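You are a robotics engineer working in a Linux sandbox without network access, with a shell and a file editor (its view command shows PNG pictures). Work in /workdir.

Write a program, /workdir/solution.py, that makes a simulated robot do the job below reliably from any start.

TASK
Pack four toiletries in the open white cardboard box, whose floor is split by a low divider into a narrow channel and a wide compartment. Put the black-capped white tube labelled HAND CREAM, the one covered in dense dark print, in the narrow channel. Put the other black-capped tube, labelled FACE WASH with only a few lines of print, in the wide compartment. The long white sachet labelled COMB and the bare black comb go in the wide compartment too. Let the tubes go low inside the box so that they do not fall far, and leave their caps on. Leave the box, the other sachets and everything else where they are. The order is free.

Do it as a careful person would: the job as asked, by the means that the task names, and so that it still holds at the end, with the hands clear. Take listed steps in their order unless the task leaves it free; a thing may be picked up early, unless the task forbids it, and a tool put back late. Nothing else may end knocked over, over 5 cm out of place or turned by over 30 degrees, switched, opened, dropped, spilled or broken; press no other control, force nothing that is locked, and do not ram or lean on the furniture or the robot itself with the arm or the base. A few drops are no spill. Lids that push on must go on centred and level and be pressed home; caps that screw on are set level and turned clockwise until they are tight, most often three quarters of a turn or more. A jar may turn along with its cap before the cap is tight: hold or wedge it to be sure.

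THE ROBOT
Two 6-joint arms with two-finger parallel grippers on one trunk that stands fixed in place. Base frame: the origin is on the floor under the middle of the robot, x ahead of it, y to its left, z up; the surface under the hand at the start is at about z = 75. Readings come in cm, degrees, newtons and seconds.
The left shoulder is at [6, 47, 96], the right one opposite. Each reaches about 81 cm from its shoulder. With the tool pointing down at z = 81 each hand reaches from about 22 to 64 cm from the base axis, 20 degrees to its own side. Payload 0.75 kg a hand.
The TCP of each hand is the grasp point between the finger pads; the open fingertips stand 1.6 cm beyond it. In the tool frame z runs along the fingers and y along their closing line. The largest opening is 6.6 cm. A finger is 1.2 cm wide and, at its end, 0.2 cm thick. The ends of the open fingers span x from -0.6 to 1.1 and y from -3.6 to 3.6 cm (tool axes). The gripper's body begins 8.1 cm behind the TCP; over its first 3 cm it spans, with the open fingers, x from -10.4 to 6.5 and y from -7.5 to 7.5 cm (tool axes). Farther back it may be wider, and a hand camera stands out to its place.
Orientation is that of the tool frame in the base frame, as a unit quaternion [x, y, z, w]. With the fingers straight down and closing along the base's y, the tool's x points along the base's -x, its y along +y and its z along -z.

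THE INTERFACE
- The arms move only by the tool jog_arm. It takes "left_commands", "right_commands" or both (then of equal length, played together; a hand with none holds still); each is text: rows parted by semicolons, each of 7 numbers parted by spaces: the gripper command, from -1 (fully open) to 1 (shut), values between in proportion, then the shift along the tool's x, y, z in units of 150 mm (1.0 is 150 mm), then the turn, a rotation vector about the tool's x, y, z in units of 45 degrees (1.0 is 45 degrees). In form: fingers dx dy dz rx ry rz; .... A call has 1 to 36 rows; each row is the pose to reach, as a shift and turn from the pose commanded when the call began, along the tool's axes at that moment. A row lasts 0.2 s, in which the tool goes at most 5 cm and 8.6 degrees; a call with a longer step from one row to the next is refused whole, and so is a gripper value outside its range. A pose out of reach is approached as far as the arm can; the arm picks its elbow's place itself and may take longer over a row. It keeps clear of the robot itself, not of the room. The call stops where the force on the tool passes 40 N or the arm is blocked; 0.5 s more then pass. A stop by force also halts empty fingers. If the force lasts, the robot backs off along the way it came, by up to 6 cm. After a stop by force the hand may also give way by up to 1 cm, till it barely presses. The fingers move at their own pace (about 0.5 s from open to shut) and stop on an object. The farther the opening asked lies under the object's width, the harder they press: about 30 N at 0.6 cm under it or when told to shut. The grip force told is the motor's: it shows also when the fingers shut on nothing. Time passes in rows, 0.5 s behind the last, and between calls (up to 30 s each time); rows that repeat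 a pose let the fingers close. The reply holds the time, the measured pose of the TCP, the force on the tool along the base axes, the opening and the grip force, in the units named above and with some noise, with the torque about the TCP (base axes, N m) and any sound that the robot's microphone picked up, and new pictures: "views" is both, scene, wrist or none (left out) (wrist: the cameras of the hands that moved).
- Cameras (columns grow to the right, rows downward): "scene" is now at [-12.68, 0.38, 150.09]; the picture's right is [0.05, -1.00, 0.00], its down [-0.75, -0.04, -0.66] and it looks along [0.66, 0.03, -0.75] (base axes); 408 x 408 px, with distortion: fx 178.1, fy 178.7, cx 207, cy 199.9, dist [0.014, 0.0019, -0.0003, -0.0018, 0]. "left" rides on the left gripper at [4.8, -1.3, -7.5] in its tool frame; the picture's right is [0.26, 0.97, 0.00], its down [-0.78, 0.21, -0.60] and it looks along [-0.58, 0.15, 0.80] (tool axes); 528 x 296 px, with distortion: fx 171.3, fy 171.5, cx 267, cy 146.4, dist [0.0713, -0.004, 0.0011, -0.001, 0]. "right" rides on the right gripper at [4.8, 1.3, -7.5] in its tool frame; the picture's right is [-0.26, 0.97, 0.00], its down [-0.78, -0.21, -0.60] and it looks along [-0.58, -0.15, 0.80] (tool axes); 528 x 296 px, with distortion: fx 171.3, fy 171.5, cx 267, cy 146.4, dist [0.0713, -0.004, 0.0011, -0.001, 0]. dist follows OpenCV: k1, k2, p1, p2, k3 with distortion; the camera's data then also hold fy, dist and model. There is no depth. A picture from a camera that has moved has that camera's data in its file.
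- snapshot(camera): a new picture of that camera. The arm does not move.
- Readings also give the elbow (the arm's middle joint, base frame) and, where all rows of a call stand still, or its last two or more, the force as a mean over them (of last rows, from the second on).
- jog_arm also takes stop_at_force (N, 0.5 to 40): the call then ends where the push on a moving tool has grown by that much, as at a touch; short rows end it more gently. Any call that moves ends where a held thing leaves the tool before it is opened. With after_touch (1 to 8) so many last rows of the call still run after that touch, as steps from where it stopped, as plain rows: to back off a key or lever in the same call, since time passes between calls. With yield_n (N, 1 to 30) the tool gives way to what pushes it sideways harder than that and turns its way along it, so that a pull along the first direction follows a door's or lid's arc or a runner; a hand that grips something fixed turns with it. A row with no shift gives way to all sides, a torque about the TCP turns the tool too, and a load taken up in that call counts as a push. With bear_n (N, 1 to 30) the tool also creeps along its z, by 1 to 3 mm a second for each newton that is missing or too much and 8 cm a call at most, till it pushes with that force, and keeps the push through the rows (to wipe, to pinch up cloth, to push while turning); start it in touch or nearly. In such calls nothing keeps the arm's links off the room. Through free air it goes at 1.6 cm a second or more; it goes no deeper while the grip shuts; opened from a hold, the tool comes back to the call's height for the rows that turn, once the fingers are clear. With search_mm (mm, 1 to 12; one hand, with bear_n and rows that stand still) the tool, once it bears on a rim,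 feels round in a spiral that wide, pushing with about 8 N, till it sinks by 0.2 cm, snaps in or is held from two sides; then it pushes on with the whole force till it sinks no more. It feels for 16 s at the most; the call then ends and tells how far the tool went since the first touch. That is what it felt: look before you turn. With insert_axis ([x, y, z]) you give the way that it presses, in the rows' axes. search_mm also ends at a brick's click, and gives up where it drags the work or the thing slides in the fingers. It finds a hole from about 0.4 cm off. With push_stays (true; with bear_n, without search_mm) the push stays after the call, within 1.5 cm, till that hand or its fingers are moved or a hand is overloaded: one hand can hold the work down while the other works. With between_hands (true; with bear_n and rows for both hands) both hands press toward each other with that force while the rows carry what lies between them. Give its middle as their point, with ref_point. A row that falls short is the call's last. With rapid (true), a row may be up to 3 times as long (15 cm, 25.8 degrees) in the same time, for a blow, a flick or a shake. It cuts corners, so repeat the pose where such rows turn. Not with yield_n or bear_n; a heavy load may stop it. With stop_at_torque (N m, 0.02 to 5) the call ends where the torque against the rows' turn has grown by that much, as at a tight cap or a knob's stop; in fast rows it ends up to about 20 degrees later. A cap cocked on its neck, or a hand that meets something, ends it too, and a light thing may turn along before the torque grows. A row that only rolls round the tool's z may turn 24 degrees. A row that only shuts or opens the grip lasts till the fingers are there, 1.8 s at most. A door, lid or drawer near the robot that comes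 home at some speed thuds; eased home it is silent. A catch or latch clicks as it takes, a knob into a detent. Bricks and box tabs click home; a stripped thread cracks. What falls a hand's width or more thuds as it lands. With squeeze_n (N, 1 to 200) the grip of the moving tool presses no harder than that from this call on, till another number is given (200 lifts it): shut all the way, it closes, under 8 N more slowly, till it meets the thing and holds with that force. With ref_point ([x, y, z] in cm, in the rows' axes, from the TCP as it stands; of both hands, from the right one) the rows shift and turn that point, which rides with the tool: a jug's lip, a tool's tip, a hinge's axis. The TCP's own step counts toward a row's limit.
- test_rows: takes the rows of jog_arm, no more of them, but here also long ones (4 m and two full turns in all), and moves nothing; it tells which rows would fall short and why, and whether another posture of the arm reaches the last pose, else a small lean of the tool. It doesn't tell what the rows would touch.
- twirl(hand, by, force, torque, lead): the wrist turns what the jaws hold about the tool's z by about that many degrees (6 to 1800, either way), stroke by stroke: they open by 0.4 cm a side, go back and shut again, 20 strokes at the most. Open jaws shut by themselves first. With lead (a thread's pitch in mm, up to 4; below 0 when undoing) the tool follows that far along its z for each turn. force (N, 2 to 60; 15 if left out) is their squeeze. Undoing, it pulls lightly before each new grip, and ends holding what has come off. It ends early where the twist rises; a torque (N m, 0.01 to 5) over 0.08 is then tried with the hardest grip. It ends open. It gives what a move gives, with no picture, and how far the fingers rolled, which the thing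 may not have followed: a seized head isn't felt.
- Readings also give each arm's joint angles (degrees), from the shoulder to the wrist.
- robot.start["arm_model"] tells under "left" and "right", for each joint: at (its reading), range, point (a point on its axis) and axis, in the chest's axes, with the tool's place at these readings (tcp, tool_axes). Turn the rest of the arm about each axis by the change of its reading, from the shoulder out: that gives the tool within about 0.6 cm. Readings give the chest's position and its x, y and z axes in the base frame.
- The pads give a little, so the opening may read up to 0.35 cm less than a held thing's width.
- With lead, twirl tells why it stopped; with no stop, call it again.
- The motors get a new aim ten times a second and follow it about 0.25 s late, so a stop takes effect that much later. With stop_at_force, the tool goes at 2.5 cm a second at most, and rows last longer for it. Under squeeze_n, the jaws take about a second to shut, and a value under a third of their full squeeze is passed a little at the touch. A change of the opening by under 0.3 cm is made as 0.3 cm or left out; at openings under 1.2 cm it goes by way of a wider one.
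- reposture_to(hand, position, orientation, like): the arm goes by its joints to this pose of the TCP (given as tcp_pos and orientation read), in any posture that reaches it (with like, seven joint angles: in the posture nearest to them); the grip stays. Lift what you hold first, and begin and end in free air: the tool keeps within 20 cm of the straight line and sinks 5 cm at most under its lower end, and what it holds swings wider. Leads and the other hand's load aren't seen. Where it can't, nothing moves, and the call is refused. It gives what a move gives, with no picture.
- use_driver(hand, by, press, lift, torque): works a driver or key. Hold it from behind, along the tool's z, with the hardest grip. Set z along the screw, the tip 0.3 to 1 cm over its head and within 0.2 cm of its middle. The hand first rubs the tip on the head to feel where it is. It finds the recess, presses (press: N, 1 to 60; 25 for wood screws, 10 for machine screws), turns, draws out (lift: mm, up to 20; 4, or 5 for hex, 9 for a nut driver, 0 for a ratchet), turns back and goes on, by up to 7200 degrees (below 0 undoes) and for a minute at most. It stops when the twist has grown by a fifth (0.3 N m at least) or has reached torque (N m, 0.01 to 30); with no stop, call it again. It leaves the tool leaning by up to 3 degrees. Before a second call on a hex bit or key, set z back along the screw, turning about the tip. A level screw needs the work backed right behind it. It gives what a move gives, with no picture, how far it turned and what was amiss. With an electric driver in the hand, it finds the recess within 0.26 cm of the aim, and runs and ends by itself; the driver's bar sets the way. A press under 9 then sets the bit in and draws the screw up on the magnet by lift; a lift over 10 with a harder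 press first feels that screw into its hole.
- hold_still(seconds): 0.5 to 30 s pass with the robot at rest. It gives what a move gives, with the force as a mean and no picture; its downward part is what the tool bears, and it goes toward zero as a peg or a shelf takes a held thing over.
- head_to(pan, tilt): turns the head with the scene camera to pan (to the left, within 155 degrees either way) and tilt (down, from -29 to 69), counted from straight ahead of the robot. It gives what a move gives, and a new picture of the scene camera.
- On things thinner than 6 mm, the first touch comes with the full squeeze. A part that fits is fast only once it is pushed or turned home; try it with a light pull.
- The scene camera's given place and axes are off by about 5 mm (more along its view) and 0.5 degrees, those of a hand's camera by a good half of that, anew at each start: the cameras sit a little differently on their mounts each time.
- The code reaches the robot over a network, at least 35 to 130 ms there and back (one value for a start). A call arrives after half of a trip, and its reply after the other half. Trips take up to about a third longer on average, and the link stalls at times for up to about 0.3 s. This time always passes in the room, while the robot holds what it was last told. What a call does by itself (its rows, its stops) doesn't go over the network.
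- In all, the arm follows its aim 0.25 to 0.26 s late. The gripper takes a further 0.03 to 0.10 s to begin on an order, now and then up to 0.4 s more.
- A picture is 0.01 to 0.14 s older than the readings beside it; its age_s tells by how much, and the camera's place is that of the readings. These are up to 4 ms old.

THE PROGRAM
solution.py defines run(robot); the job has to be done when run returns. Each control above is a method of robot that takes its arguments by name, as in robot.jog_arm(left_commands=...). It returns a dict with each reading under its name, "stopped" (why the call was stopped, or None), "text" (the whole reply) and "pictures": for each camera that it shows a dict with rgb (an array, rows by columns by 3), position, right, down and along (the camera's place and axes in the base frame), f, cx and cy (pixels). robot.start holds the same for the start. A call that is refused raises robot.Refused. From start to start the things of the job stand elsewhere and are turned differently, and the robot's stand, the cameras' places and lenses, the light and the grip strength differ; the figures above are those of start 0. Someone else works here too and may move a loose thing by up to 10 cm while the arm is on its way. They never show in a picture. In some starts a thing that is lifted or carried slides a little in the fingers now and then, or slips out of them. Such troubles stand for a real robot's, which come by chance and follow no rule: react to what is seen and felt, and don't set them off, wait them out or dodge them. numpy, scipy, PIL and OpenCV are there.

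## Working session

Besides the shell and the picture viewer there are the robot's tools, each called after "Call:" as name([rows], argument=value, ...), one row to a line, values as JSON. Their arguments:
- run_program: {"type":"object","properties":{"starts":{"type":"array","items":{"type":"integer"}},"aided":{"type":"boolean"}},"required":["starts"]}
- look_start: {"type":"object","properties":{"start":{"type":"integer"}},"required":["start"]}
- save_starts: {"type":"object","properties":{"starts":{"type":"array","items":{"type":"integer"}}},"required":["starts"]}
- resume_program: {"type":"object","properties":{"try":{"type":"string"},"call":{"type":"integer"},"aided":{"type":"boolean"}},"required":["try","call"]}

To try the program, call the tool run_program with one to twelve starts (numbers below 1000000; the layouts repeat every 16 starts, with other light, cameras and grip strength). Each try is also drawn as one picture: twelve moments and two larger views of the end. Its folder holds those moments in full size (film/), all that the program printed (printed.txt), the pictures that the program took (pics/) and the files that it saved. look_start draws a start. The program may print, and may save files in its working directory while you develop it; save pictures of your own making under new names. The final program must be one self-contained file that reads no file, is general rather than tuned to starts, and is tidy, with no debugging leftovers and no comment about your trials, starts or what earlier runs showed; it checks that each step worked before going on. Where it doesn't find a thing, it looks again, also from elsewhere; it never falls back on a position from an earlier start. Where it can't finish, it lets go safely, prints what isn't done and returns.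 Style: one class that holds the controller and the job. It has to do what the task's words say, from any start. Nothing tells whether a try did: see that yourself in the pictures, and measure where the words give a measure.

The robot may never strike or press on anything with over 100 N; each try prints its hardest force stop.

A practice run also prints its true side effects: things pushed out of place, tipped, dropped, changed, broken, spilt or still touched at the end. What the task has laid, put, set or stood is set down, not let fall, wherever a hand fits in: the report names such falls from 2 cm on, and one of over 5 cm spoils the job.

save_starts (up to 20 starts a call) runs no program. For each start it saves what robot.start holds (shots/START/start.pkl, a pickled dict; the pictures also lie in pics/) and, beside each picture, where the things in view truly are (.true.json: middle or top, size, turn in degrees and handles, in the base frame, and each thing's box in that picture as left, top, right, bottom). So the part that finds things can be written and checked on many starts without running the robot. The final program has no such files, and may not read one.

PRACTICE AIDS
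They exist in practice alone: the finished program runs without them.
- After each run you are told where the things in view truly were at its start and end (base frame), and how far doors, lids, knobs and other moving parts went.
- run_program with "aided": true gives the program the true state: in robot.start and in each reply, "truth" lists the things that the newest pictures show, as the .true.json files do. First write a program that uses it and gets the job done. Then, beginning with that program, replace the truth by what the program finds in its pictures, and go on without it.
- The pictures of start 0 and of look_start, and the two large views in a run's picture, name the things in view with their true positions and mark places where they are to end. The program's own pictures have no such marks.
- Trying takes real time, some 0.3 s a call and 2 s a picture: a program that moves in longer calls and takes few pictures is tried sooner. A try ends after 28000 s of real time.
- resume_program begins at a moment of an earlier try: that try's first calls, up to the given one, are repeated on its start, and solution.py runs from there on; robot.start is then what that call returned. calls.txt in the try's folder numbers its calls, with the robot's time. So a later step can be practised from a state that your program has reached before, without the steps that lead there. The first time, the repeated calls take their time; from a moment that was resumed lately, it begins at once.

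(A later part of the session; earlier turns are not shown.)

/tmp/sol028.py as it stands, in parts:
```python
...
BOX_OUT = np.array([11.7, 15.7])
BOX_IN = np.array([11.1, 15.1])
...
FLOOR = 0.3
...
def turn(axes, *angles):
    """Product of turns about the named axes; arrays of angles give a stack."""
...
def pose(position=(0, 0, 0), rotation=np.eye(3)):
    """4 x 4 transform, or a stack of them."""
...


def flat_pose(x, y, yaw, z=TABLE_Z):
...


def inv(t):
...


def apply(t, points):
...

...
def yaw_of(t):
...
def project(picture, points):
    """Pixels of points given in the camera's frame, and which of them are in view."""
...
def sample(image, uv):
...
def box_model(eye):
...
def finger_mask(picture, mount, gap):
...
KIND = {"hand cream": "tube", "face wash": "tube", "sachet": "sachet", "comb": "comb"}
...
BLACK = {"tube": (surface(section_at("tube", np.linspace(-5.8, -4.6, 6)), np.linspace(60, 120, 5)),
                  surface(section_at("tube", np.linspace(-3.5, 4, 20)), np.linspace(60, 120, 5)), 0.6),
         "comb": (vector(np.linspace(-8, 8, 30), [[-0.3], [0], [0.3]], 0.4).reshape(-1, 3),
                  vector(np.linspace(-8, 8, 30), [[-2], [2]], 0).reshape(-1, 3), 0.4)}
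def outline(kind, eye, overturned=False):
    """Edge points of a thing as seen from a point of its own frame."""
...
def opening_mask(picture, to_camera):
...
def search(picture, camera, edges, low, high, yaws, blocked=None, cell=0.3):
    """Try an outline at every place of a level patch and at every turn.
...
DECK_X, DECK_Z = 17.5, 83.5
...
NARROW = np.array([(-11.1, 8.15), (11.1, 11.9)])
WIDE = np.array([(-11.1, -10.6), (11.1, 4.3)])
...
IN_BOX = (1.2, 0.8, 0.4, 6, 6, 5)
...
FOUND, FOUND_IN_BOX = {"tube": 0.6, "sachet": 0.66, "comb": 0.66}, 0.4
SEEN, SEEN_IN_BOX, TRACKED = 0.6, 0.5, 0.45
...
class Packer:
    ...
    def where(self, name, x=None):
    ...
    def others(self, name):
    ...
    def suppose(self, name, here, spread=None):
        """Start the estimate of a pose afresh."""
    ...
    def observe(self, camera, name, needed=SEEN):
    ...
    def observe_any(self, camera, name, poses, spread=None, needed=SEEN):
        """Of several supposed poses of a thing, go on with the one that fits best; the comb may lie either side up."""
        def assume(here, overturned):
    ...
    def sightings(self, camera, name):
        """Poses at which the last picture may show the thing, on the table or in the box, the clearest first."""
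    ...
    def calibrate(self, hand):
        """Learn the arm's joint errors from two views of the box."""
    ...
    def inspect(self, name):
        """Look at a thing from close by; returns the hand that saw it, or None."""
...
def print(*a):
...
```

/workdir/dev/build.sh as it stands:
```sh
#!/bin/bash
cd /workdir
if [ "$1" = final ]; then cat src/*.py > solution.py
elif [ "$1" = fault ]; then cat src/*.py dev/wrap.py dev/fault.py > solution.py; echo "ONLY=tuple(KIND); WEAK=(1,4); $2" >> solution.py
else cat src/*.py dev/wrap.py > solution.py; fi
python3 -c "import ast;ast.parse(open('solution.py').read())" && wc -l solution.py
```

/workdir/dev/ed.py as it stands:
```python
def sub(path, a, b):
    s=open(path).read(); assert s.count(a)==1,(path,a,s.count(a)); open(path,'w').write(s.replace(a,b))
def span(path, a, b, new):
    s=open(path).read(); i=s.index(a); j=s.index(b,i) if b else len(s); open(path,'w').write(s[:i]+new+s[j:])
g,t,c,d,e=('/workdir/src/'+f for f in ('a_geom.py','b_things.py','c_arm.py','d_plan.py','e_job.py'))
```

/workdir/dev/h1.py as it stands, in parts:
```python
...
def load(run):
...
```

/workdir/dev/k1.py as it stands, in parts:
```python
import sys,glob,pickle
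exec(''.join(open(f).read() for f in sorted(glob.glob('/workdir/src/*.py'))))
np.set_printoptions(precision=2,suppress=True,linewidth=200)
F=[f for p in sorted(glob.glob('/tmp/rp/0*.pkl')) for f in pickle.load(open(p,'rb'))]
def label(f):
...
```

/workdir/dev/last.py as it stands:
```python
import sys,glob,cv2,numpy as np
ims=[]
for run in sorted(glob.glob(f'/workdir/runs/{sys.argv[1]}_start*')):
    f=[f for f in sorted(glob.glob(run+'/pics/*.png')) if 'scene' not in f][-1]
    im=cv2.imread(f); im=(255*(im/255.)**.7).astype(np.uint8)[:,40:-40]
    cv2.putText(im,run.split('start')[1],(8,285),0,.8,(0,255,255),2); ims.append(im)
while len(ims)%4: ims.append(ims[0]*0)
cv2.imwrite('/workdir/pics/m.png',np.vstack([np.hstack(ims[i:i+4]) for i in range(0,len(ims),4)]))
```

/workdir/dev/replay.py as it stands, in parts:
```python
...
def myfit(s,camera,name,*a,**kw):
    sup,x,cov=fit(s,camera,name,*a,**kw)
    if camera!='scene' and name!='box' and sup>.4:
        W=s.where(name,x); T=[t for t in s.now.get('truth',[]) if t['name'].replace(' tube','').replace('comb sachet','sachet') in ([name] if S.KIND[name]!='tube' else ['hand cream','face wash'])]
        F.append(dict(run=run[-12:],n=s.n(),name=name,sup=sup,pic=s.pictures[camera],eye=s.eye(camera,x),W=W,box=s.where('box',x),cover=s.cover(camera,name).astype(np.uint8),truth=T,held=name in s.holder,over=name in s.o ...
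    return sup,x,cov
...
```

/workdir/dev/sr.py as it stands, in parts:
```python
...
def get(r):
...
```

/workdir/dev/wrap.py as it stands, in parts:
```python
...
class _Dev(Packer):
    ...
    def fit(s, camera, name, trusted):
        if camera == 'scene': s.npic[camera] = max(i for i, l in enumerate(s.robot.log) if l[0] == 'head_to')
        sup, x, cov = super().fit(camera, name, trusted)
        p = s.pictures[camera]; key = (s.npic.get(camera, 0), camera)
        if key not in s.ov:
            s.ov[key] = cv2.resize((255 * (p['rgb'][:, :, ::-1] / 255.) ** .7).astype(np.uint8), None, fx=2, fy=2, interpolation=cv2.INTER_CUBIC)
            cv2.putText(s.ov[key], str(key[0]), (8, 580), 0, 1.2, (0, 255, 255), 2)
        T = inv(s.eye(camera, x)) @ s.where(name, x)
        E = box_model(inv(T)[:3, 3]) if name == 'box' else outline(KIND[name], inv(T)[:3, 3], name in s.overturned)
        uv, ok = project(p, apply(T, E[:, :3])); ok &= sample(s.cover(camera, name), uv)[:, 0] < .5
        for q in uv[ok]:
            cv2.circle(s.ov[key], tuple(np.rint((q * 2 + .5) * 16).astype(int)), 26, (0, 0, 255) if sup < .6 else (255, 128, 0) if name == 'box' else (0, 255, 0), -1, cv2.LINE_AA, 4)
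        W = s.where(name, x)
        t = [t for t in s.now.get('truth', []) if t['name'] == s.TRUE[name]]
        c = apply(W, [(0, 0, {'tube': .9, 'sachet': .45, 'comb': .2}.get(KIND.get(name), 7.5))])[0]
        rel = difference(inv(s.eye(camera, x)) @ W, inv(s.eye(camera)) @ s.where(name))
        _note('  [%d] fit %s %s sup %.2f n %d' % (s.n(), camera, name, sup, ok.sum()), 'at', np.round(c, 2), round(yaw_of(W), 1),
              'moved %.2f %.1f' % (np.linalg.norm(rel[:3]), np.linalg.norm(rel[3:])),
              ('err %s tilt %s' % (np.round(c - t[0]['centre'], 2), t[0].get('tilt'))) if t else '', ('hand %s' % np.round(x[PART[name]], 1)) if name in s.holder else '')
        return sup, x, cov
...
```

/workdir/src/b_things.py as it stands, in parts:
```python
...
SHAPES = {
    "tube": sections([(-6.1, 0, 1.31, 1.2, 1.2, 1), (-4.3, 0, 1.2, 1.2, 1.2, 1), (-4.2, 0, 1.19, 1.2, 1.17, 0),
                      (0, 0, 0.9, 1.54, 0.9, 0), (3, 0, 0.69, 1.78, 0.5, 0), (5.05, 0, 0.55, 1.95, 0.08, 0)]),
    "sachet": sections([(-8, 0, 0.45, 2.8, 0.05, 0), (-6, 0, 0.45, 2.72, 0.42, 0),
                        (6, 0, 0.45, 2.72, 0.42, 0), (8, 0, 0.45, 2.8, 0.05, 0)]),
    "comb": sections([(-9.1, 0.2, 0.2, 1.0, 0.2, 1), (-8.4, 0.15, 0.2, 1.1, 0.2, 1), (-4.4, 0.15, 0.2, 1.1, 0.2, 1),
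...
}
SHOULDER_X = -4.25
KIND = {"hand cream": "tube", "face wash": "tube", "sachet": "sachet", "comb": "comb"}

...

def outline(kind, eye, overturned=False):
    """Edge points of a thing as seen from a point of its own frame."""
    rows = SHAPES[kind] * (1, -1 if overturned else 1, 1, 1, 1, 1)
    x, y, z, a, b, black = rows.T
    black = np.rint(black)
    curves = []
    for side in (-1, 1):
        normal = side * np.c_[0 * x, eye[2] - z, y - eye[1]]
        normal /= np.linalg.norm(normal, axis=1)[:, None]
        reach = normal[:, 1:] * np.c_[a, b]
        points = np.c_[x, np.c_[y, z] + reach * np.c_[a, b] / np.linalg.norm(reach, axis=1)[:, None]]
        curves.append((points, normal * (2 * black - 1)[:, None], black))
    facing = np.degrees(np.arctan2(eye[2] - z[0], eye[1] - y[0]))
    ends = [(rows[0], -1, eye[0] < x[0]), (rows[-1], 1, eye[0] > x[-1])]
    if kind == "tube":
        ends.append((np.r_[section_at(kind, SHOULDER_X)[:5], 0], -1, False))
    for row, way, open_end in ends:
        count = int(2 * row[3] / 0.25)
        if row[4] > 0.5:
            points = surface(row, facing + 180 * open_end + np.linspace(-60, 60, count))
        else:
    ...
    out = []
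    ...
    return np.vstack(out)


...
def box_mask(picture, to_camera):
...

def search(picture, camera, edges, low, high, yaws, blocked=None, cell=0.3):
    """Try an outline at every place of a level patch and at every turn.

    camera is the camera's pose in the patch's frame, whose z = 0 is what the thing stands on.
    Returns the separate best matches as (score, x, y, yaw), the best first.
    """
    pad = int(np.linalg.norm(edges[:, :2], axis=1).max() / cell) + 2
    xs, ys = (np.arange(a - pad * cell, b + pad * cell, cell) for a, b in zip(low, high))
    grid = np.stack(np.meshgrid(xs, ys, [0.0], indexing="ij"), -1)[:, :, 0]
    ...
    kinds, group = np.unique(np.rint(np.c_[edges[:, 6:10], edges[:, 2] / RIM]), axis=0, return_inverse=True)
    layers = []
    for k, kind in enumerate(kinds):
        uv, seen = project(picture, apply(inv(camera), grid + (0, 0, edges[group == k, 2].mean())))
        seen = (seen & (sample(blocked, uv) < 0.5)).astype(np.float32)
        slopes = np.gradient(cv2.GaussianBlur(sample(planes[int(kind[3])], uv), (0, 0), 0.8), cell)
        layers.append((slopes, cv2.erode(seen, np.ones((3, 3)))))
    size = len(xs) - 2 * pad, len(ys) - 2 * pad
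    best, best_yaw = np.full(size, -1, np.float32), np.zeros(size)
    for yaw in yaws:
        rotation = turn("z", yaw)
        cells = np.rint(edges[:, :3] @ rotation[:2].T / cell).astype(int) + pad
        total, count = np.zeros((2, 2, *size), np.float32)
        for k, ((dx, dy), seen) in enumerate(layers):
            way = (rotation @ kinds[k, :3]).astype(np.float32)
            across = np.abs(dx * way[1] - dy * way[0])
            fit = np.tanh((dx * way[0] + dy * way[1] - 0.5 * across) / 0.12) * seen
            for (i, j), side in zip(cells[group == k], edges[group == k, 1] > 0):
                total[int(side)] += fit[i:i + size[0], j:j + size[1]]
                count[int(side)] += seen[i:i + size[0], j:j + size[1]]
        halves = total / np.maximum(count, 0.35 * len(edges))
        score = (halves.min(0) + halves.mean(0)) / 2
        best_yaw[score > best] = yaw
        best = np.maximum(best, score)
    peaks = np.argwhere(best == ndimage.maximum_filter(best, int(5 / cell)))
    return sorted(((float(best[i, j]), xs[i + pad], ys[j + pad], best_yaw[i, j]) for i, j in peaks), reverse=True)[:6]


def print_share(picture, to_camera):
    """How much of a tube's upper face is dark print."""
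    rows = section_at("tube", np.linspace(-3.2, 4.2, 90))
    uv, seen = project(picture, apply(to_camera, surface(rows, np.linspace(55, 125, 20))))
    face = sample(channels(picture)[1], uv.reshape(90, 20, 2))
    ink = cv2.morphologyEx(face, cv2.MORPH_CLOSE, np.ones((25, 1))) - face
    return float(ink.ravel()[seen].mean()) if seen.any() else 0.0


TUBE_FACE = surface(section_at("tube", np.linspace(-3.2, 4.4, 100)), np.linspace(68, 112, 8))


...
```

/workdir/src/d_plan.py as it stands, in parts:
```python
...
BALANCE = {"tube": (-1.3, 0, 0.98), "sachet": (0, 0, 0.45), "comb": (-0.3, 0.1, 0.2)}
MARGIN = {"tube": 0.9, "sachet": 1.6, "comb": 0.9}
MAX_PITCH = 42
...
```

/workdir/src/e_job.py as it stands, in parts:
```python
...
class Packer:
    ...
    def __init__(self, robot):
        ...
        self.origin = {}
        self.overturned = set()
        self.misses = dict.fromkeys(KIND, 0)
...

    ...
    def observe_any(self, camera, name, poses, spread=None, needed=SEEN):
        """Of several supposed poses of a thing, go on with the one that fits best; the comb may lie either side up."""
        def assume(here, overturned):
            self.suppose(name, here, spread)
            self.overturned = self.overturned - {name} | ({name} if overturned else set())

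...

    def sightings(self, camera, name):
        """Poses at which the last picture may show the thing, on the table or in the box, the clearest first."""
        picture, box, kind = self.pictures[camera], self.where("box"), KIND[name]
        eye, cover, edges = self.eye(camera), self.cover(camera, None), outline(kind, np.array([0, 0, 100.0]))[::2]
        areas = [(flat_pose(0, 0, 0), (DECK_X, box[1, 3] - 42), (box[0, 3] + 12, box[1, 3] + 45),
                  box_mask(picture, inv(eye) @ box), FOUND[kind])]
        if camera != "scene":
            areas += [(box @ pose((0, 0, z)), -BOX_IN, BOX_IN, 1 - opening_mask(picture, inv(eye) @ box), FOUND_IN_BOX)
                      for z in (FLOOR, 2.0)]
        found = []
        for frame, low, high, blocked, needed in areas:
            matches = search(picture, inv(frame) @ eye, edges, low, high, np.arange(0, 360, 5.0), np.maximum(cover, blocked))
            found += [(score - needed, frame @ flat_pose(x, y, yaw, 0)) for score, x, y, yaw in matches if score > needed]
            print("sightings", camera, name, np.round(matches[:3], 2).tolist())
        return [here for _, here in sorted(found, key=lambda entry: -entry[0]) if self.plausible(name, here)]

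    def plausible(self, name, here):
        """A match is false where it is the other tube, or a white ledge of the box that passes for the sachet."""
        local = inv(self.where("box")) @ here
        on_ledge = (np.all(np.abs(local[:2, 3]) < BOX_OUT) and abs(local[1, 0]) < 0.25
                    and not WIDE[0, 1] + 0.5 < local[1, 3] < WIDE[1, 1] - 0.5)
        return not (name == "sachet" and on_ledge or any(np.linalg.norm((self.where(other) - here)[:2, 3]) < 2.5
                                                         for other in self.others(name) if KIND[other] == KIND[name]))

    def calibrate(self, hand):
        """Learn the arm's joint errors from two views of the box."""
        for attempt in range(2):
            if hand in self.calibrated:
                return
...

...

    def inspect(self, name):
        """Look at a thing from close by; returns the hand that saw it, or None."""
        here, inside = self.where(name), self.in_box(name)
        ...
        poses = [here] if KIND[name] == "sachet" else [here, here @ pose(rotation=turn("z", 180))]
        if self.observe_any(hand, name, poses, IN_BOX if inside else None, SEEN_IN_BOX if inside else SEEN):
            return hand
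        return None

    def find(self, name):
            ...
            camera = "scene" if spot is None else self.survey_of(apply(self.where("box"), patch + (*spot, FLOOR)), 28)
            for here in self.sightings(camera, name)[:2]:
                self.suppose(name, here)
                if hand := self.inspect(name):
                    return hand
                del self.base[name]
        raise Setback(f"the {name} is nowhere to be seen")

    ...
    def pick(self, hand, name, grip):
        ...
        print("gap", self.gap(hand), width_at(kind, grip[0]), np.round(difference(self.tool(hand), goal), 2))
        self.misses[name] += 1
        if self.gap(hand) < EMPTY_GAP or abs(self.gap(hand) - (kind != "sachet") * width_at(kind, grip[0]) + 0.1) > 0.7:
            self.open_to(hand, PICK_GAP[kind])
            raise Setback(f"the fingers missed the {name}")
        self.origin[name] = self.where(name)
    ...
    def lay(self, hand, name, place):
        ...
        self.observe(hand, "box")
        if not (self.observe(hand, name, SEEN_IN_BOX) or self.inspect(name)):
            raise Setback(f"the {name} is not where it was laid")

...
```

```bash
cd /workdir && python3 - <<'E'
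import sys; sys.path.insert(0,'dev')
from ed import *
# the search also asks for the black part
sub(t,'def search(picture, camera, edges, low, high, yaws, blocked=None, cell=0.3):','def search(picture, camera, edges, low, high, yaws, blocked=None, black=None, cell=0.3):')
sub(t,'''    Returns the separate best matches as (score, x, y, yaw), the best first.
    """
    pad = int(np.linalg.norm(edges[:, :2], axis=1).max() / cell) + 2
''','''    With black, only places count where the thing's black part is black.
    Returns the separate best matches as (score, x, y, yaw), the best first.
    """
    pad = int(np.linalg.norm(edges[:, :2], axis=1).max() / cell) + 2
''')
sub(t,'''    layers = []
    for k, kind in enumerate(kinds):
        uv, seen = project(picture, apply(inv(camera), grid + (0, 0, edges[group == k, 2].mean())))
        seen = (seen & (sample(blocked, uv) < 0.5)).astype(np.float32)
        slopes = np.gradient(cv2.GaussianBlur(sample(planes[int(kind[3])], uv), (0, 0), 0.8), cell)
        layers.append((slopes, cv2.erode(seen, np.ones((3, 3)))))
    size = len(xs) - 2 * pad, len(ys) - 2 * pad
    best, best_yaw = np.full(size, -1, np.float32), np.zeros(size)
    for yaw in yaws:
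        rotation = turn("z", yaw)
        cells = np.rint(edges[:, :3] @ rotation[:2].T / cell).astype(int) + pad
        total, count = np.zeros((2, 2, *size), np.float32)
        for k, ((dx, dy), seen) in enumerate(layers):
            way = (rotation @ kinds[k, :3]).astype(np.float32)
            across = np.abs(dx * way[1] - dy * way[0])
            fit = np.tanh((dx * way[0] + dy * way[1] - 0.5 * across) / 0.12) * seen
            for (i, j), side in zip(cells[group == k], edges[group == k, 1] > 0):
                total[int(side)] += fit[i:i + size[0], j:j + size[1]]
                count[int(side)] += seen[i:i + size[0], j:j + size[1]]
        halves = total / np.maximum(count, 0.35 * len(edges))
        score = (halves.min(0) + halves.mean(0)) / 2
''','''    size = len(xs) - 2 * pad, len(ys) - 2 * pad

    def from_above(channel, points):
        uv, seen = project(picture, apply(inv(camera), grid + (0, 0, points[:, 2].mean())))
        seen = (seen & (sample(blocked, uv) < 0.5)).astype(np.float32)
        return cv2.GaussianBlur(sample(planes[channel], uv), (0, 0), 0.8), cv2.erode(seen, np.ones((3, 3)))

    def gather(plane, points, yaw):
        cells = np.rint(points[:, :3] @ turn("z", yaw)[:2].T / cell).astype(int) + pad
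        return sum((plane[i:i + size[0], j:j + size[1]] for i, j in cells), np.zeros(size, np.float32))

    layers = [from_above(int(kind[3]), edges[group == k]) for k, kind in enumerate(kinds)]
    layers = [(np.gradient(tone, cell), seen) for tone, seen in layers]
    patches = [(points[::2], *from_above(1, points)) for points in black[:2]] if black else []
    best, best_yaw = np.full(size, -1, np.float32), np.zeros(size)
    for yaw in yaws:
        total, count = np.zeros((2, 2, *size), np.float32)
        for k, ((dx, dy), seen) in enumerate(layers):
            way = (turn("z", yaw) @ kinds[k, :3]).astype(np.float32)
            across = np.abs(dx * way[1] - dy * way[0])
            fit = np.tanh((dx * way[0] + dy * way[1] - 0.5 * across) / 0.12) * seen
            for side in (0, 1):
                points = edges[(group == k) & ((edges[:, 1] > 0) == side)]
                total[side] += gather(fit, points, yaw)
                count[side] += gather(seen, points, yaw)
        halves = total / np.maximum(count, 0.35 * len(edges))
        score = (halves.min(0) + halves.mean(0)) / 2
        if black:
            (dark, shown), (pale, beside) = ((gather(tone * seen, points, yaw), gather(seen, points, yaw) + 1e-6)
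                                             for points, tone, seen in patches)
            score *= (pale / beside - dark / shown > black[2]) & (np.minimum(shown, beside) > 5)
''')
E
cat > dev/q1.py <<'E'
# in-box search on recorded pictures: rank of the true pose
import sys,glob,pickle
exec(''.join(open(f).read() for f in sorted(glob.glob('/workdir/src/*.py'))))
F=[f for p in sorted(glob.glob('/tmp/rp/0*.pkl')) for f in pickle.load(open(p,'rb'))]
G={}
for f in F:
    loc=inv(f['box'])@f['W']
    if f['held'] or not np.all(np.abs(loc[:2,3])<BOX_IN): continue
    if min([np.linalg.norm((apply(f['W'],[(0,0,.5)])[0]-t['centre'])[:2]) for t in f['truth']]+[9])>1.5: continue
    G[f['run'],f['n'],f['name']]=f
def edge_mask(p,T):
    m=np.zeros(p['rgb'].shape[:2],np.float32); E=box_model(inv(T)[:3,3])
    a,sa=project(p,apply(T,E[:,:3]-.35*E[:,3:6])); b,sb=project(p,apply(T,E[:,:3]+.35*E[:,3:6]))
    cv2.polylines(m,np.rint(np.stack([a,b],1)[sa&sb]).astype(np.int32),False,1,3); return m
for kind in sys.argv[1:]:
  for key,f in G.items():
    if KIND[f['name']]!=kind: continue
    p,eye,box=f['pic'],f['eye'],f['box']; loc=inv(box)@f['W']; out=''
    cover=np.maximum(finger_mask(p,p['mount'],6.6)*0+f['cover'],1-opening_mask(p,inv(eye)@box))
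    E=outline(kind,np.array([0,0,100.]))
    modes=[(E,cover,None),(E,cover,BLACK[kind])] if kind in BLACK else [(E,cover,None),(E[np.abs(E[:,0])>3.5],cover,None),(E[np.abs(E[:,0])>3.5],np.maximum(cover,edge_mask(p,inv(eye)@box)),None)]
    for e,bl,black in modes:
        M=sorted([m for z in (FLOOR,2.) for m in search(p,inv(box@pose((0,0,z)))@eye,e[::2],-BOX_IN,BOX_IN,np.arange(0,360,5.),bl,black)],reverse=True)
        ok=[np.hypot(m[1]-loc[0,3],m[2]-loc[1,3])<2.2 and abs((m[3]-yaw_of(loc)+90)%180-90)<15 for m in M]
        r=ok.index(True) if any(ok) else -1
        out+=' | rank %2d true %.2f false %.2f'%(r,M[r][0] if r>=0 else 0,max([m[0] for m,o in zip(M,ok) if not o]+[0]))
    print(key[0][-7:],'%3d'%key[1],key[2][:4],'sup %.2f'%f['sup'],out)
E
OMP_NUM_THREADS=1 timeout 570 python3 dev/q1.py tube comb > /tmp/q1a.txt & OMP_NUM_THREADS=1 timeout 570 python3 dev/q1.py sachet > /tmp/q1b.txt; wait; cat /tmp/q1a.txt /tmp/q1b.txt
```

```text
start58 115 face sup 0.91  | rank -1 true 0.00 false 0.00 | rank -1 true 0.00 false 0.00
start58 117 face sup 0.88  | rank  0 true 0.81 false 0.62 | rank  0 true 0.81 false 0.50
start58 128 face sup 0.79  | rank  2 true 0.60 false 0.61 | rank  0 true 0.60 false 0.52
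start58 138 face sup 0.86  | rank  3 true 0.56 false 0.59 | rank  0 true 0.56 false 0.53
start59 131 face sup 0.87  | rank -1 true 0.00 false 0.00 | rank -1 true 0.00 false 0.00
start59 133 face sup 0.82  | rank  8 true 0.48 false 0.62 | rank  1 true 0.48 false 0.57
start59 143 face sup 0.87  | rank  1 true 0.63 false 0.70 | rank  0 true 0.63 false 0.44
start59 150 face sup 0.92  | rank  0 true 0.75 false 0.58 | rank -1 true 0.00 false 0.46
start60 157 face sup 0.95  | rank  0 true 0.88 false 0.77 | rank  0 true 0.88 false 0.45
start60 159 face sup 0.93  | rank  0 true 0.74 false 0.64 | rank  0 true 0.74 false 0.64
start60 169 face sup 0.91  | rank  0 true 0.77 false 0.67 | rank  0 true 0.77 false 0.64
start60 179 face sup 0.95  | rank  0 true 0.73 false 0.63 | rank  0 true 0.73 false 0.62
start61  29 hand sup 0.70  | rank -1 true 0.00 false 0.61 | rank -1 true 0.00 false 0.53
start61 127 face sup 0.86  | rank -1 true 0.00 false 0.00 | rank -1 true 0.00 false 0.00
start61 129 face sup 0.89  | rank  0 true 0.77 false 0.68 | rank  0 true 0.77 false 0.61
start62  35 hand sup 0.90  | rank -1 true 0.00 false 0.60 | rank -1 true 0.00 false 0.57
start62 141 face sup 0.91  | rank -1 true 0.00 false 0.00 | rank -1 true 0.00 false 0.00
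start62 143 hand sup 0.75  | rank  7 true 0.56 false 0.71 | rank  2 true 0.56 false 0.67
start62 143 face sup 0.86  | rank  0 true 0.79 false 0.71 | rank  0 true 0.79 false 0.67
start67 194 hand sup 0.65  | rank  1 true 0.74 false 0.78 | rank -1 true 0.00 false 0.58
start67 196 hand sup 0.56  | rank  5 true 0.46 false 0.64 | rank  2 true 0.46 false 0.52
start67 236 hand sup 0.85  | rank  4 true 0.48 false 0.63 | rank  0 true 0.48 false 0.47
start67 252 hand sup 0.82  | rank  5 true 0.51 false 0.65 | rank  0 true 0.51 false 0.37
start58  38 hand sup 0.76  | rank  1 true 0.74 false 0.85 | rank  0 true 0.74 false 0.46
start58 115 face sup 0.70  | rank -1 true 0.00 false 0.00 | rank -1 true 0.00 false 0.00
start58 117 hand sup 0.82  | rank -1 true 0.00 false 0.74 | rank -1 true 0.00 false 0.41
start58 117 face sup 0.59  | rank  0 true 0.83 false 0.74 | rank  0 true 0.83 false 0.58
start59  38 hand sup 0.91  | rank -1 true 0.00 false 0.70 | rank -1 true 0.00 false 0.52
start59 136 face sup 0.81  | rank -1 true 0.00 false 0.00 | rank -1 true 0.00 false 0.00
start59 138 hand sup 0.64  | rank -1 true 0.00 false 0.72 | rank  7 true 0.36 false 0.56
start59 138 face sup 0.87  | rank  0 true 0.70 false 0.69 | rank  0 true 0.70 false 0.56
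start68 132 face sup 0.71  | rank -1 true 0.00 false 0.00 | rank -1 true 0.00 false 0.00
start68 134 face sup 0.76  | rank  0 true 0.66 false 0.65 | rank  0 true 0.66 false 0.50
start68 163 hand sup 1.00  | rank -1 true 0.00 false 0.56 | rank -1 true 0.00 false 0.55
start68 165 face sup 0.73  | rank  0 true 0.65 false 0.60 | rank  0 true 0.65 false 0.54
start68 165 hand sup 0.42  | rank  9 true 0.50 false 0.68 | rank  4 true 0.50 false 0.65
start69  50 hand sup 1.00  | rank -1 true 0.00 false 0.07 | rank -1 true 0.00 false 0.00
start69 146 face sup 0.79  | rank -1 true 0.00 false 0.57 | rank -1 true 0.00 false 0.53
start69 148 hand sup 0.87  | rank  0 true 0.72 false 0.64 | rank  0 true 0.72 false 0.64
start69 148 face sup 0.65  | rank  3 true 0.59 false 0.72 | rank  2 true 0.59 false 0.72
start70  53 hand sup 0.91  | rank -1 true 0.00 false 0.78 | rank -1 true 0.00 false 0.64
start70 130 face sup 0.84  | rank -1 true 0.00 false 0.00 | rank -1 true 0.00 false 0.00
start70 132 hand sup 0.93  | rank -1 true 0.00 false 0.48 | rank -1 true 0.00 false 0.41
start70 132 face sup 0.72  | rank  0 true 0.72 false 0.48 | rank  0 true 0.72 false 0.41
start73  50 hand sup 0.91  | rank -1 true 0.00 false 0.00 | rank -1 true 0.00 false 0.00
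start73 127 face sup 0.89  | rank -1 true 0.00 false 0.00 | rank -1 true 0.00 false 0.00
start73 129 hand sup 0.81  | rank  1 true 0.62 false 0.65 | rank  1 true 0.62 false 0.65
start73 129 face sup 0.88  | rank  5 true 0.60 false 0.65 | rank  2 true 0.60 false 0.65
start74  32 hand sup 0.89  | rank -1 true 0.00 false 0.21 | rank -1 true 0.00 false -0.00
start74 128 face sup 0.89  | rank -1 true 0.00 false 0.20 | rank -1 true 0.00 false -0.00
start74 130 hand sup 0.95  | rank -1 true 0.00 false 0.72 | rank -1 true 0.00 false 0.47
start74 130 face sup 0.72  | rank  1 true 0.68 false 0.72 | rank  0 true 0.68 false 0.48
start58  87 comb sup 1.00  | rank  8 true 0.11 false 0.53 | rank -1 true 0.00 false 0.21
start58 117 comb sup 0.98  | rank  0 true 0.93 false 0.78 | rank  0 true 0.93 false 0.77
start58 128 comb sup 0.87  | rank  0 true 0.93 false 0.80 | rank  0 true 0.93 false 0.80
start58 138 comb sup 0.96  | rank  0 true 0.95 false 0.80 | rank  0 true 0.95 false 0.80
start59 106 comb sup 0.96  | rank -1 true 0.00 false 0.00 | rank -1 true 0.00 false 0.00
start60 159 comb sup 0.89  | rank  0 true 0.90 false 0.86 | rank  0 true 0.90 false 0.86
start60 169 comb sup 0.84  | rank  0 true 0.88 false 0.80 | rank  0 true 0.88 false 0.80
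start60 179 comb sup 0.61  | rank  0 true 0.88 false 0.76 | rank  0 true 0.88 false 0.76
start61 100 comb sup 1.00  | rank -1 true 0.00 false 0.00 | rank -1 true 0.00 false 0.00
start61 129 comb sup 0.91  | rank  0 true 0.80 false 0.59 | rank  0 true 0.62 false 0.58
start62 115 comb sup 1.00  | rank -1 true 0.00 false 0.00 | rank -1 true 0.00 false 0.00
start62 143 comb sup 0.99  | rank  0 true 0.96 false 0.73 | rank  0 true 0.96 false 0.73
start67 122 comb sup 0.96  | rank -1 true 0.00 false 0.15 | rank -1 true 0.00 false 0.00
start67 146 comb sup 0.91  | rank  3 true 0.66 false 0.95 | rank  2 true 0.66 false 0.95
start67 233 comb sup 0.98  | rank  0 true 0.98 false 0.87 | rank  0 true 0.98 false 0.87
start67 252 comb sup 0.89  | rank  2 true 0.90 false 0.93 | rank  2 true 0.90 false 0.93
start58  92 comb sup 0.97  | rank -1 true 0.00 false 0.55 | rank -1 true 0.00 false 0.35
start58 117 comb sup 0.94  | rank  0 true 0.95 false 0.82 | rank  0 true 0.95 false 0.76
start59 109 comb sup 0.93  | rank -1 true 0.00 false 0.21 | rank -1 true 0.00 false 0.00
start59 138 comb sup 0.82  | rank  0 true 0.69 false 0.60 | rank  0 true 0.54 false 0.49
start68 110 comb sup 0.97  | rank -1 true 0.00 false 0.20 | rank -1 true 0.00 false 0.15
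start68 134 comb sup 0.98  | rank -1 true 0.00 false 0.71 | rank  0 true 0.36 false 0.33
start69 119 comb sup 0.92  | rank -1 true 0.00 false 0.00 | rank -1 true 0.00 false 0.00
start69 148 comb sup 0.73  | rank  3 true 0.58 false 0.63 | rank  3 true 0.58 false 0.63
start70 104 comb sup 0.97  | rank -1 true 0.00 false 0.44 | rank -1 true 0.00 false 0.43
start70 132 comb sup 0.91  | rank  1 true 0.71 false 0.73 | rank  0 true 0.71 false 0.45
start73 104 comb sup 0.97  | rank -1 true 0.00 false 0.00 | rank -1 true 0.00 false 0.00
start73 129 comb sup 0.81  | rank  1 true 0.93 false 0.94 | rank  1 true 0.93 false 0.94
start74 104 comb sup 1.00  | rank -1 true 0.00 false 0.56 | rank -1 true 0.00 false 0.33
start74 130 comb sup 0.92  | rank  0 true 0.98 false 0.88 | rank  0 true 0.98 false 0.88
start58  62 sach sup 0.63  | rank -1 true 0.00 false 0.00 | rank -1 true 0.00 false 0.00 | rank -1 true 0.00 false 0.00
start58 117 sach sup 0.80  | rank  0 true 0.75 false 0.67 | rank  0 true 0.89 false 0.60 | rank  0 true 0.89 false 0.55
start58 128 sach sup 0.81  | rank  0 true 0.77 false 0.58 | rank  0 true 0.91 false 0.63 | rank  0 true 0.91 false 0.64
start58 138 sach sup 0.79  | rank  0 true 0.72 false 0.71 | rank  0 true 0.91 false 0.62 | rank  0 true 0.91 false 0.63
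start59  59 sach sup 0.68  | rank  0 true 0.57 false 0.51 | rank  0 true 0.81 false 0.60 | rank  1 true 0.68 false 0.69
start59 133 sach sup 0.84  | rank -1 true 0.00 false 0.51 | rank -1 true 0.00 false 0.72 | rank -1 true 0.00 false 0.77
start59 143 sach sup 0.83  | rank  6 true 0.42 false 0.78 | rank  9 true 0.50 false 0.65 | rank  0 true 0.63 false 0.57
start59 150 sach sup 0.89  | rank -1 true 0.00 false 0.48 | rank -1 true 0.00 false 0.69 | rank -1 true 0.00 false 0.71
start60 159 sach sup 0.90  | rank -1 true 0.00 false 0.65 | rank -1 true 0.00 false 0.66 | rank -1 true 0.00 false 0.63
start60 169 sach sup 0.88  | rank -1 true 0.00 false 0.63 | rank -1 true 0.00 false 0.58 | rank -1 true 0.00 false 0.54
start60 179 sach sup 0.95  | rank -1 true 0.00 false 0.65 | rank -1 true 0.00 false 0.59 | rank -1 true 0.00 false 0.58
start61 129 sach sup 0.73  | rank  0 true 0.87 false 0.71 | rank  0 true 0.85 false 0.78 | rank  0 true 0.76 false 0.67
start62  68 sach sup 0.68  | rank  0 true 0.64 false 0.54 | rank  0 true 0.75 false 0.62 | rank  0 true 0.73 false 0.61
start62 143 sach sup 0.93  | rank -1 true 0.00 false 0.59 | rank -1 true 0.00 false 0.62 | rank -1 true 0.00 false 0.69
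start67  97 sach sup 0.66  | rank -1 true 0.00 false 0.17 | rank -1 true 0.00 false 0.31 | rank -1 true 0.00 false 0.30
start67 233 sach sup 0.86  | rank  0 true 0.38 false 0.37 | rank  1 true 0.48 false 0.53 | rank  1 true 0.48 false 0.49
start67 252 sach sup 0.98  | rank -1 true 0.00 false 0.80 | rank -1 true 0.00 false 0.66 | rank -1 true 0.00 false 0.44
start58  65 sach sup 0.61  | rank -1 true 0.00 false 0.01 | rank -1 true 0.00 false 0.01 | rank -1 true 0.00 false 0.01
start58 117 sach sup 0.67  | rank  0 true 0.70 false 0.53 | rank  0 true 0.86 false 0.65 | rank  0 true 0.86 false 0.53
start59  63 sach sup 0.51  | rank  3 true 0.26 false 0.35 | rank  3 true 0.37 false 0.50 | rank  0 true 0.37 false 0.31
start59 138 sach sup 0.69  | rank  0 true 0.85 false 0.60 | rank  0 true 0.84 false 0.63 | rank  0 true 0.81 false 0.62
start68 134 sach sup 0.52  | rank  0 true 0.67 false 0.64 | rank  0 true 0.84 false 0.79 | rank  0 true 0.77 false 0.58
start69  74 sach sup 0.75  | rank  0 true 0.79 false 0.74 | rank  0 true 0.91 false 0.70 | rank  0 true 0.92 false 0.67
start70  76 sach sup 0.76  | rank  0 true 0.35 false 0.34 | rank  0 true 0.51 false 0.47 | rank  0 true 0.44 false 0.37
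start70 132 sach sup 0.60  | rank  0 true 0.77 false 0.53 | rank  0 true 0.84 false 0.59 | rank  0 true 0.87 false 0.59
start73  82 sach sup 0.73  | rank -1 true 0.00 false 0.00 | rank -1 true 0.00 false 0.00 | rank -1 true 0.00 false 0.00
start73 129 sach sup 0.84  | rank  2 true 0.60 false 0.80 | rank  0 true 0.73 false 0.63 | rank  0 true 0.73 false 0.72
start74  77 sach sup 0.64  | rank -1 true 0.00 false 0.00 | rank -1 true 0.00 false 0.00 | rank -1 true 0.00 false 0.00
start74 130 sach sup 0.88  | rank  2 true 0.69 false 0.70 | rank  0 true 0.87 false 0.64 | rank  0 true 0.87 false 0.57
```

```bash
cd /workdir && python3 - <<'E'
import sys; sys.path.insert(0,'dev')
from ed import *
sub(t,'''SHOULDER_X = -4.25
''','''# An altered comb lies on its other side. An altered sachet has been pinched, and only its ends keep their shape.
ALTERED = {"comb": SHAPES["comb"] * (1, -1, 1, 1, 1, 1), "sachet": SHAPES["sachet"][np.abs(SHAPES["sachet"][:, 0]) > 3.5]}
SHOULDER_X = -4.25
''')
sub(t,'def outline(kind, eye, overturned=False):','def outline(kind, eye, altered=False):')
sub(t,'    rows = SHAPES[kind] * (1, -1 if overturned else 1, 1, 1, 1, 1)\n','    rows = (ALTERED if altered else SHAPES)[kind]\n')
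s=open(e).read().replace('self.overturned','self.altered').replace('def assume(here, overturned):','def assume(here, altered):').replace('if overturned else set()','if altered else set()'); open(e,'w').write(s)
for f in ('dev/wrap.py','dev/replay.py'):
    s=open(f).read().replace('s.overturned','s.altered'); open(f,'w').write(s)
span(e,'    def sightings(self','    def calibrate(','''    def sightings(self, camera, name):
        """Poses at which the last picture may show the thing, on the table or in the box, the clearest first."""
        picture, box, kind = self.pictures[camera], self.where("box"), KIND[name]
        eye, cover = self.eye(camera), self.cover(camera, None)
        edges = outline(kind, np.array([0, 0, 100.0]), name in self.altered)[::2]
        areas = [(flat_pose(0, 0, 0), (DECK_X, box[1, 3] - 42), (box[0, 3] + 12, box[1, 3] + 45),
                  box_mask(picture, inv(eye) @ box), FOUND[kind])]
        if camera != "scene":
            areas += [(box @ pose((0, 0, z)), -BOX_IN, BOX_IN, 1 - opening_mask(picture, inv(eye) @ box), FOUND_IN_BOX)
                      for z in (FLOOR, 2.0)]
        found = []
        for frame, low, high, blocked, needed in areas:
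            matches = search(picture, inv(frame) @ eye, edges, low, high, np.arange(0, 360, 5.0),
                             np.maximum(cover, blocked), None if camera == "scene" else BLACK.get(kind))
            found += [(score - needed, frame @ flat_pose(x, y, yaw, 0)) for score, x, y, yaw in matches if score > needed]
            print("sightings", camera, name, np.round(matches[:3], 2).tolist())
        return [here for _, here in sorted(found, key=lambda entry: -entry[0]) if self.plausible(name, here)]

    def plausible(self, name, here):
        """A match is false where it is the other tube, or where a ledge of the box or its shadow passes for the thing."""
        local = inv(self.where("box")) @ here
        floors = (WIDE, NARROW) if KIND[name] == "tube" else (WIDE,)
        on_ledge = (np.all(np.abs(local[:2, 3]) < BOX_OUT) and abs(local[1, 0]) < 0.25
                    and not any(low + 0.8 < local[1, 3] < high - 0.8 for (_, low), (_, high) in floors))
        return not on_ledge and not any(np.linalg.norm((self.where(other) - here)[:2, 3]) < 2.5
                                        for other in self.others(name) if KIND[other] == KIND[name])

''')
sub(e,'''    def inspect(self, name):
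''','''    def inspect(self, name, needed=SEEN):
''')
sub(e,'''        if self.observe_any(hand, name, poses, IN_BOX if inside else None, SEEN_IN_BOX if inside else SEEN):
            return hand
        return None
''','''        return hand if self.observe_any(hand, name, poses, IN_BOX if inside else None, needed) else None
''')
sub(e,'''            for here in self.sightings(camera, name)[:2]:
                self.suppose(name, here)
                if hand := self.inspect(name):
                    return hand
''','''            for here in self.sightings(camera, name)[:2]:
                self.suppose(name, here)
                if (hand := self.inspect(name)) and self.plausible(name, self.where(name)):
                    return hand
''')
sub(e,"if not (self.observe(hand, name, SEEN_IN_BOX) or self.inspect(name)):","if not (self.observe(hand, name, SEEN_IN_BOX) or self.inspect(name, SEEN_IN_BOX)):")
sub(e,'''        self.misses[name] += 1
        if self.gap''','''        self.misses[name] += 1
        if kind == "sachet":
            self.altered.add(name)
        if self.gap''')
E
sed -n '/^def search/,/^def print_share/p' src/b_things.py | head -60; dev/build.sh; timeout 550 python3 dev/fake.py 2>&1 | tail -3; python3 dev/sr.py runs/028_* | cut -c1-130
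```

```text
def search(picture, camera, edges, low, high, yaws, blocked=None, black=None, cell=0.3):
    """Try an outline at every place of a level patch and at every turn.

    camera is the camera's pose in the patch's frame, whose z = 0 is what the thing stands on.
    With black, only places count where the thing's black part is black.
    Returns the separate best matches as (score, x, y, yaw), the best first.
    """
    pad = int(np.linalg.norm(edges[:, :2], axis=1).max() / cell) + 2
    xs, ys = (np.arange(a - pad * cell, b + pad * cell, cell) for a, b in zip(low, high))
    grid = np.stack(np.meshgrid(xs, ys, [0.0], indexing="ij"), -1)[:, :, 0]
    planes = channels(picture)
    blocked = np.zeros(planes[0].shape, np.float32) if blocked is None else blocked
    kinds, group = np.unique(np.rint(np.c_[edges[:, 6:10], edges[:, 2] / RIM]), axis=0, return_inverse=True)
    size = len(xs) - 2 * pad, len(ys) - 2 * pad

    def from_above(channel, points):
        uv, seen = project(picture, apply(inv(camera), grid + (0, 0, points[:, 2].mean())))
        seen = (seen & (sample(blocked, uv) < 0.5)).astype(np.float32)
        return cv2.GaussianBlur(sample(planes[channel], uv), (0, 0), 0.8), cv2.erode(seen, np.ones((3, 3)))

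    def gather(plane, points, yaw):
        cells = np.rint(points[:, :3] @ turn("z", yaw)[:2].T / cell).astype(int) + pad
        return sum((plane[i:i + size[0], j:j + size[1]] for i, j in cells), np.zeros(size, np.float32))

    layers = [from_above(int(kind[3]), edges[group == k]) for k, kind in enumerate(kinds)]
    layers = [(np.gradient(tone, cell), seen) for tone, seen in layers]
    patches = [(points[::2], *from_above(1, points)) for points in black[:2]] if black else []
    best, best_yaw = np.full(size, -1, np.float32), np.zeros(size)
    for yaw in yaws:
        total, count = np.zeros((2, 2, *size), np.float32)
        for k, ((dx, dy), seen) in enumerate(layers):
            way = (turn("z", yaw) @ kinds[k, :3]).astype(np.float32)
            across = np.abs(dx * way[1] - dy * way[0])
            fit = np.tanh((dx * way[0] + dy * way[1] - 0.5 * across) / 0.12) * seen
            for side in (0, 1):
                points = edges[(group == k) & ((edges[:, 1] > 0) == side)]
                total[side] += gather(fit, points, yaw)
                count[side] += gather(seen, points, yaw)
        halves = total / np.maximum(count, 0.35 * len(edges))
        score = (halves.min(0) + halves.mean(0)) / 2
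        if black:
            (dark, shown), (pale, beside) = ((gather(tone * seen, points, yaw), gather(seen, points, yaw) + 1e-6)
                                             for points, tone, seen in patches)
            score *= (pale / beside - dark / shown > black[2]) & (np.minimum(shown, beside) > 5)
        best_yaw[score > best] = yaw
        best = np.maximum(best, score)
    peaks = np.argwhere(best == ndimage.maximum_filter(best, int(5 / cell)))
    return sorted(((float(best[i, j]), xs[i + pad], ys[j + pad], best_yaw[i, j]) for i, j in peaks), reverse=True)[:6]


def print_share(picture, to_camera):
1567 solution.py
120 calls
028_start58 F 33 gap 0.16>4.2 z 76.6>76.0>75.9 open: 0.1cm -2 | rise: 0.1cm -0 top 75.8
028_start59 F 6 gap 0.20>4.2 z 76.0>76.0>75.8 open: 1.4cm -4 | rise: 0.3cm 0 top 75.9
028_start62 F 33 gap 0.16>3.0 z 98.6>75.5>75.4 open: 0.6cm 2 | rise: 0.1cm 0 top 75.4
028_start62 F 33 gap 0.16>4.2 z 78.2>76.6>76.3 open: 0.3cm -2 | rise: 0.2cm -0 top 76.4
028_start68 F 33 gap 0.17>4.2 z 76.3>75.9>75.9 open: 0.4cm 4 | rise: 0.1cm 0 top 75.5
028_start69 F 34 gap 0.15>4.2 z 76.8>75.9>75.8 open: 0.0cm -0 | rise: 0.2cm -0 top 75.5
028_start70 F 33 gap 0.17>4.2 z 77.1>76.0>76.0 open: 0.5cm 3 | rise: 0.1cm 0 top 77.4
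028_start71 F 30 gap 0.15>4.2 z 76.6>76.0>75.9 open: 0.9cm -1 | rise: 0.3cm -0 top 75.8
028_start72 F 25 gap 0.16>3.0 z 98.3>75.5>75.4 open: 4.1cm -39 | rise: 0.0cm 1 top 76.2
028_start73 F 33 gap 0.17>4.2 z 76.4>75.9>75.8 open: 0.8cm -0 | rise: 0.2cm 0 top 75.5
028_start74 F 33 gap 0.15>3.0 z 98.3>75.7>75.6 open: 3.7cm -6 | rise: 0.0cm -1 top 75.5
028_start74 F 30 gap 0.17>4.2 z 76.7>75.8>75.8 open: 1.2cm -8 | rise: 0.0cm -0 top 75.8
```

```bash
cd /workdir && python3 dev/last.py 028
```

```text
(no output)
```

View /workdir/pics/m.png

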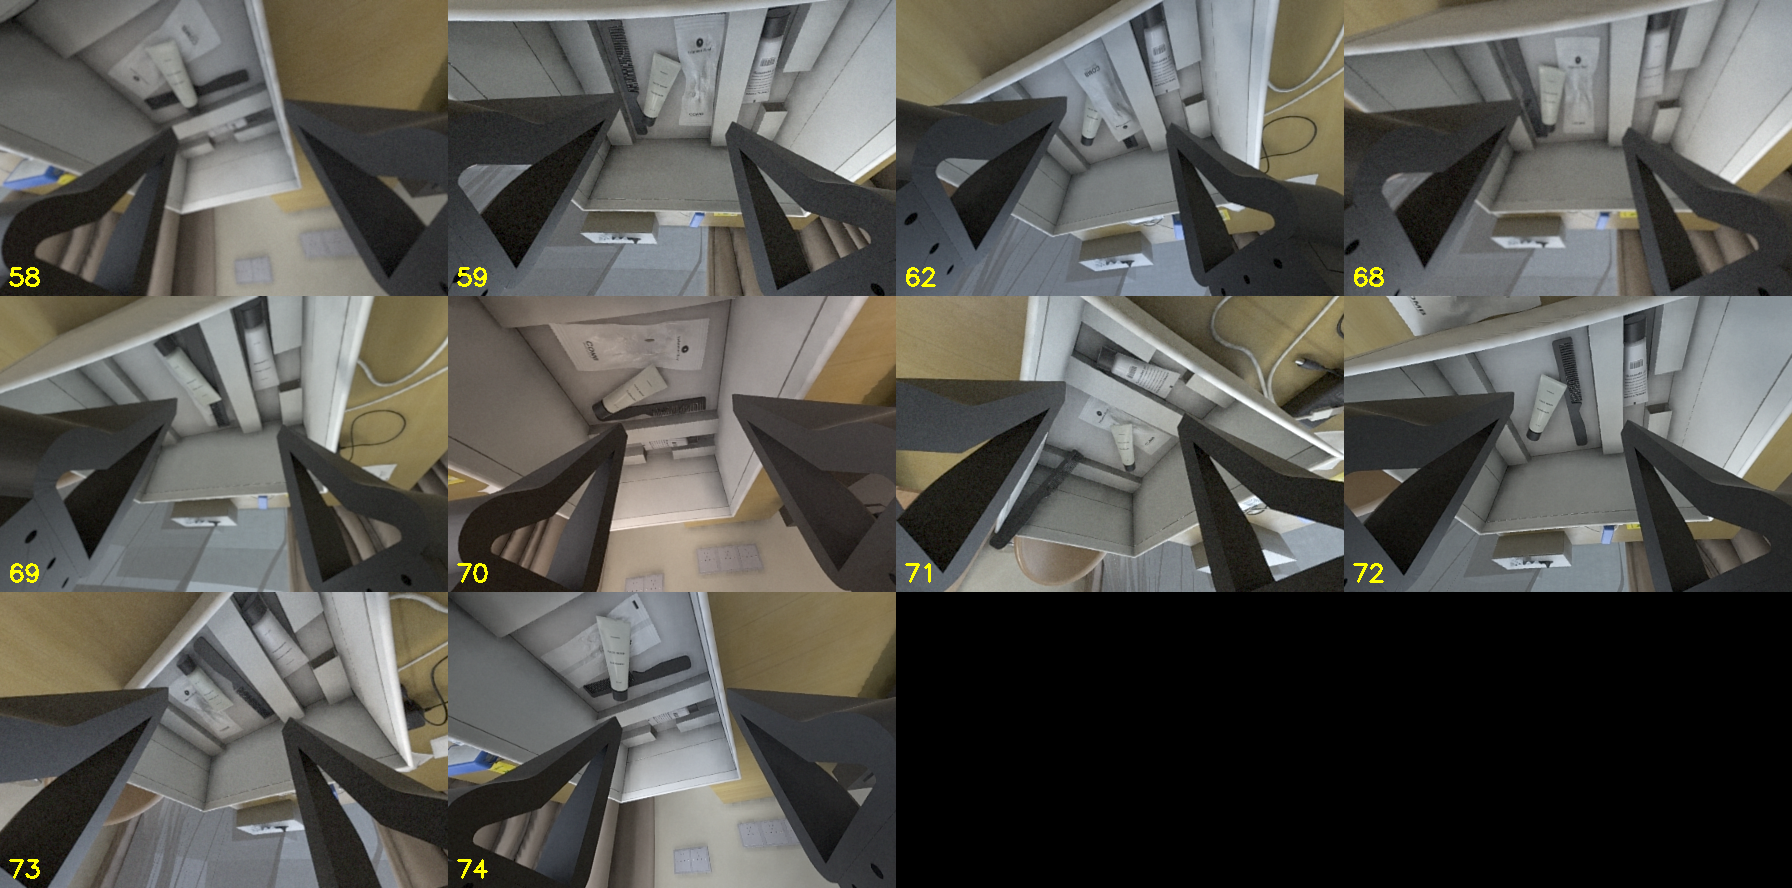

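```bash
cd /workdir && sed -i 's/"sachet": 1.6, "comb": 0.9}/"sachet": 2.4, "comb": 0.9}/' src/d_plan.py && dev/build.sh fault "COUNT=2; KINDS=('moved','drop','drop','box')"
```

```text
1619 solution.py
```

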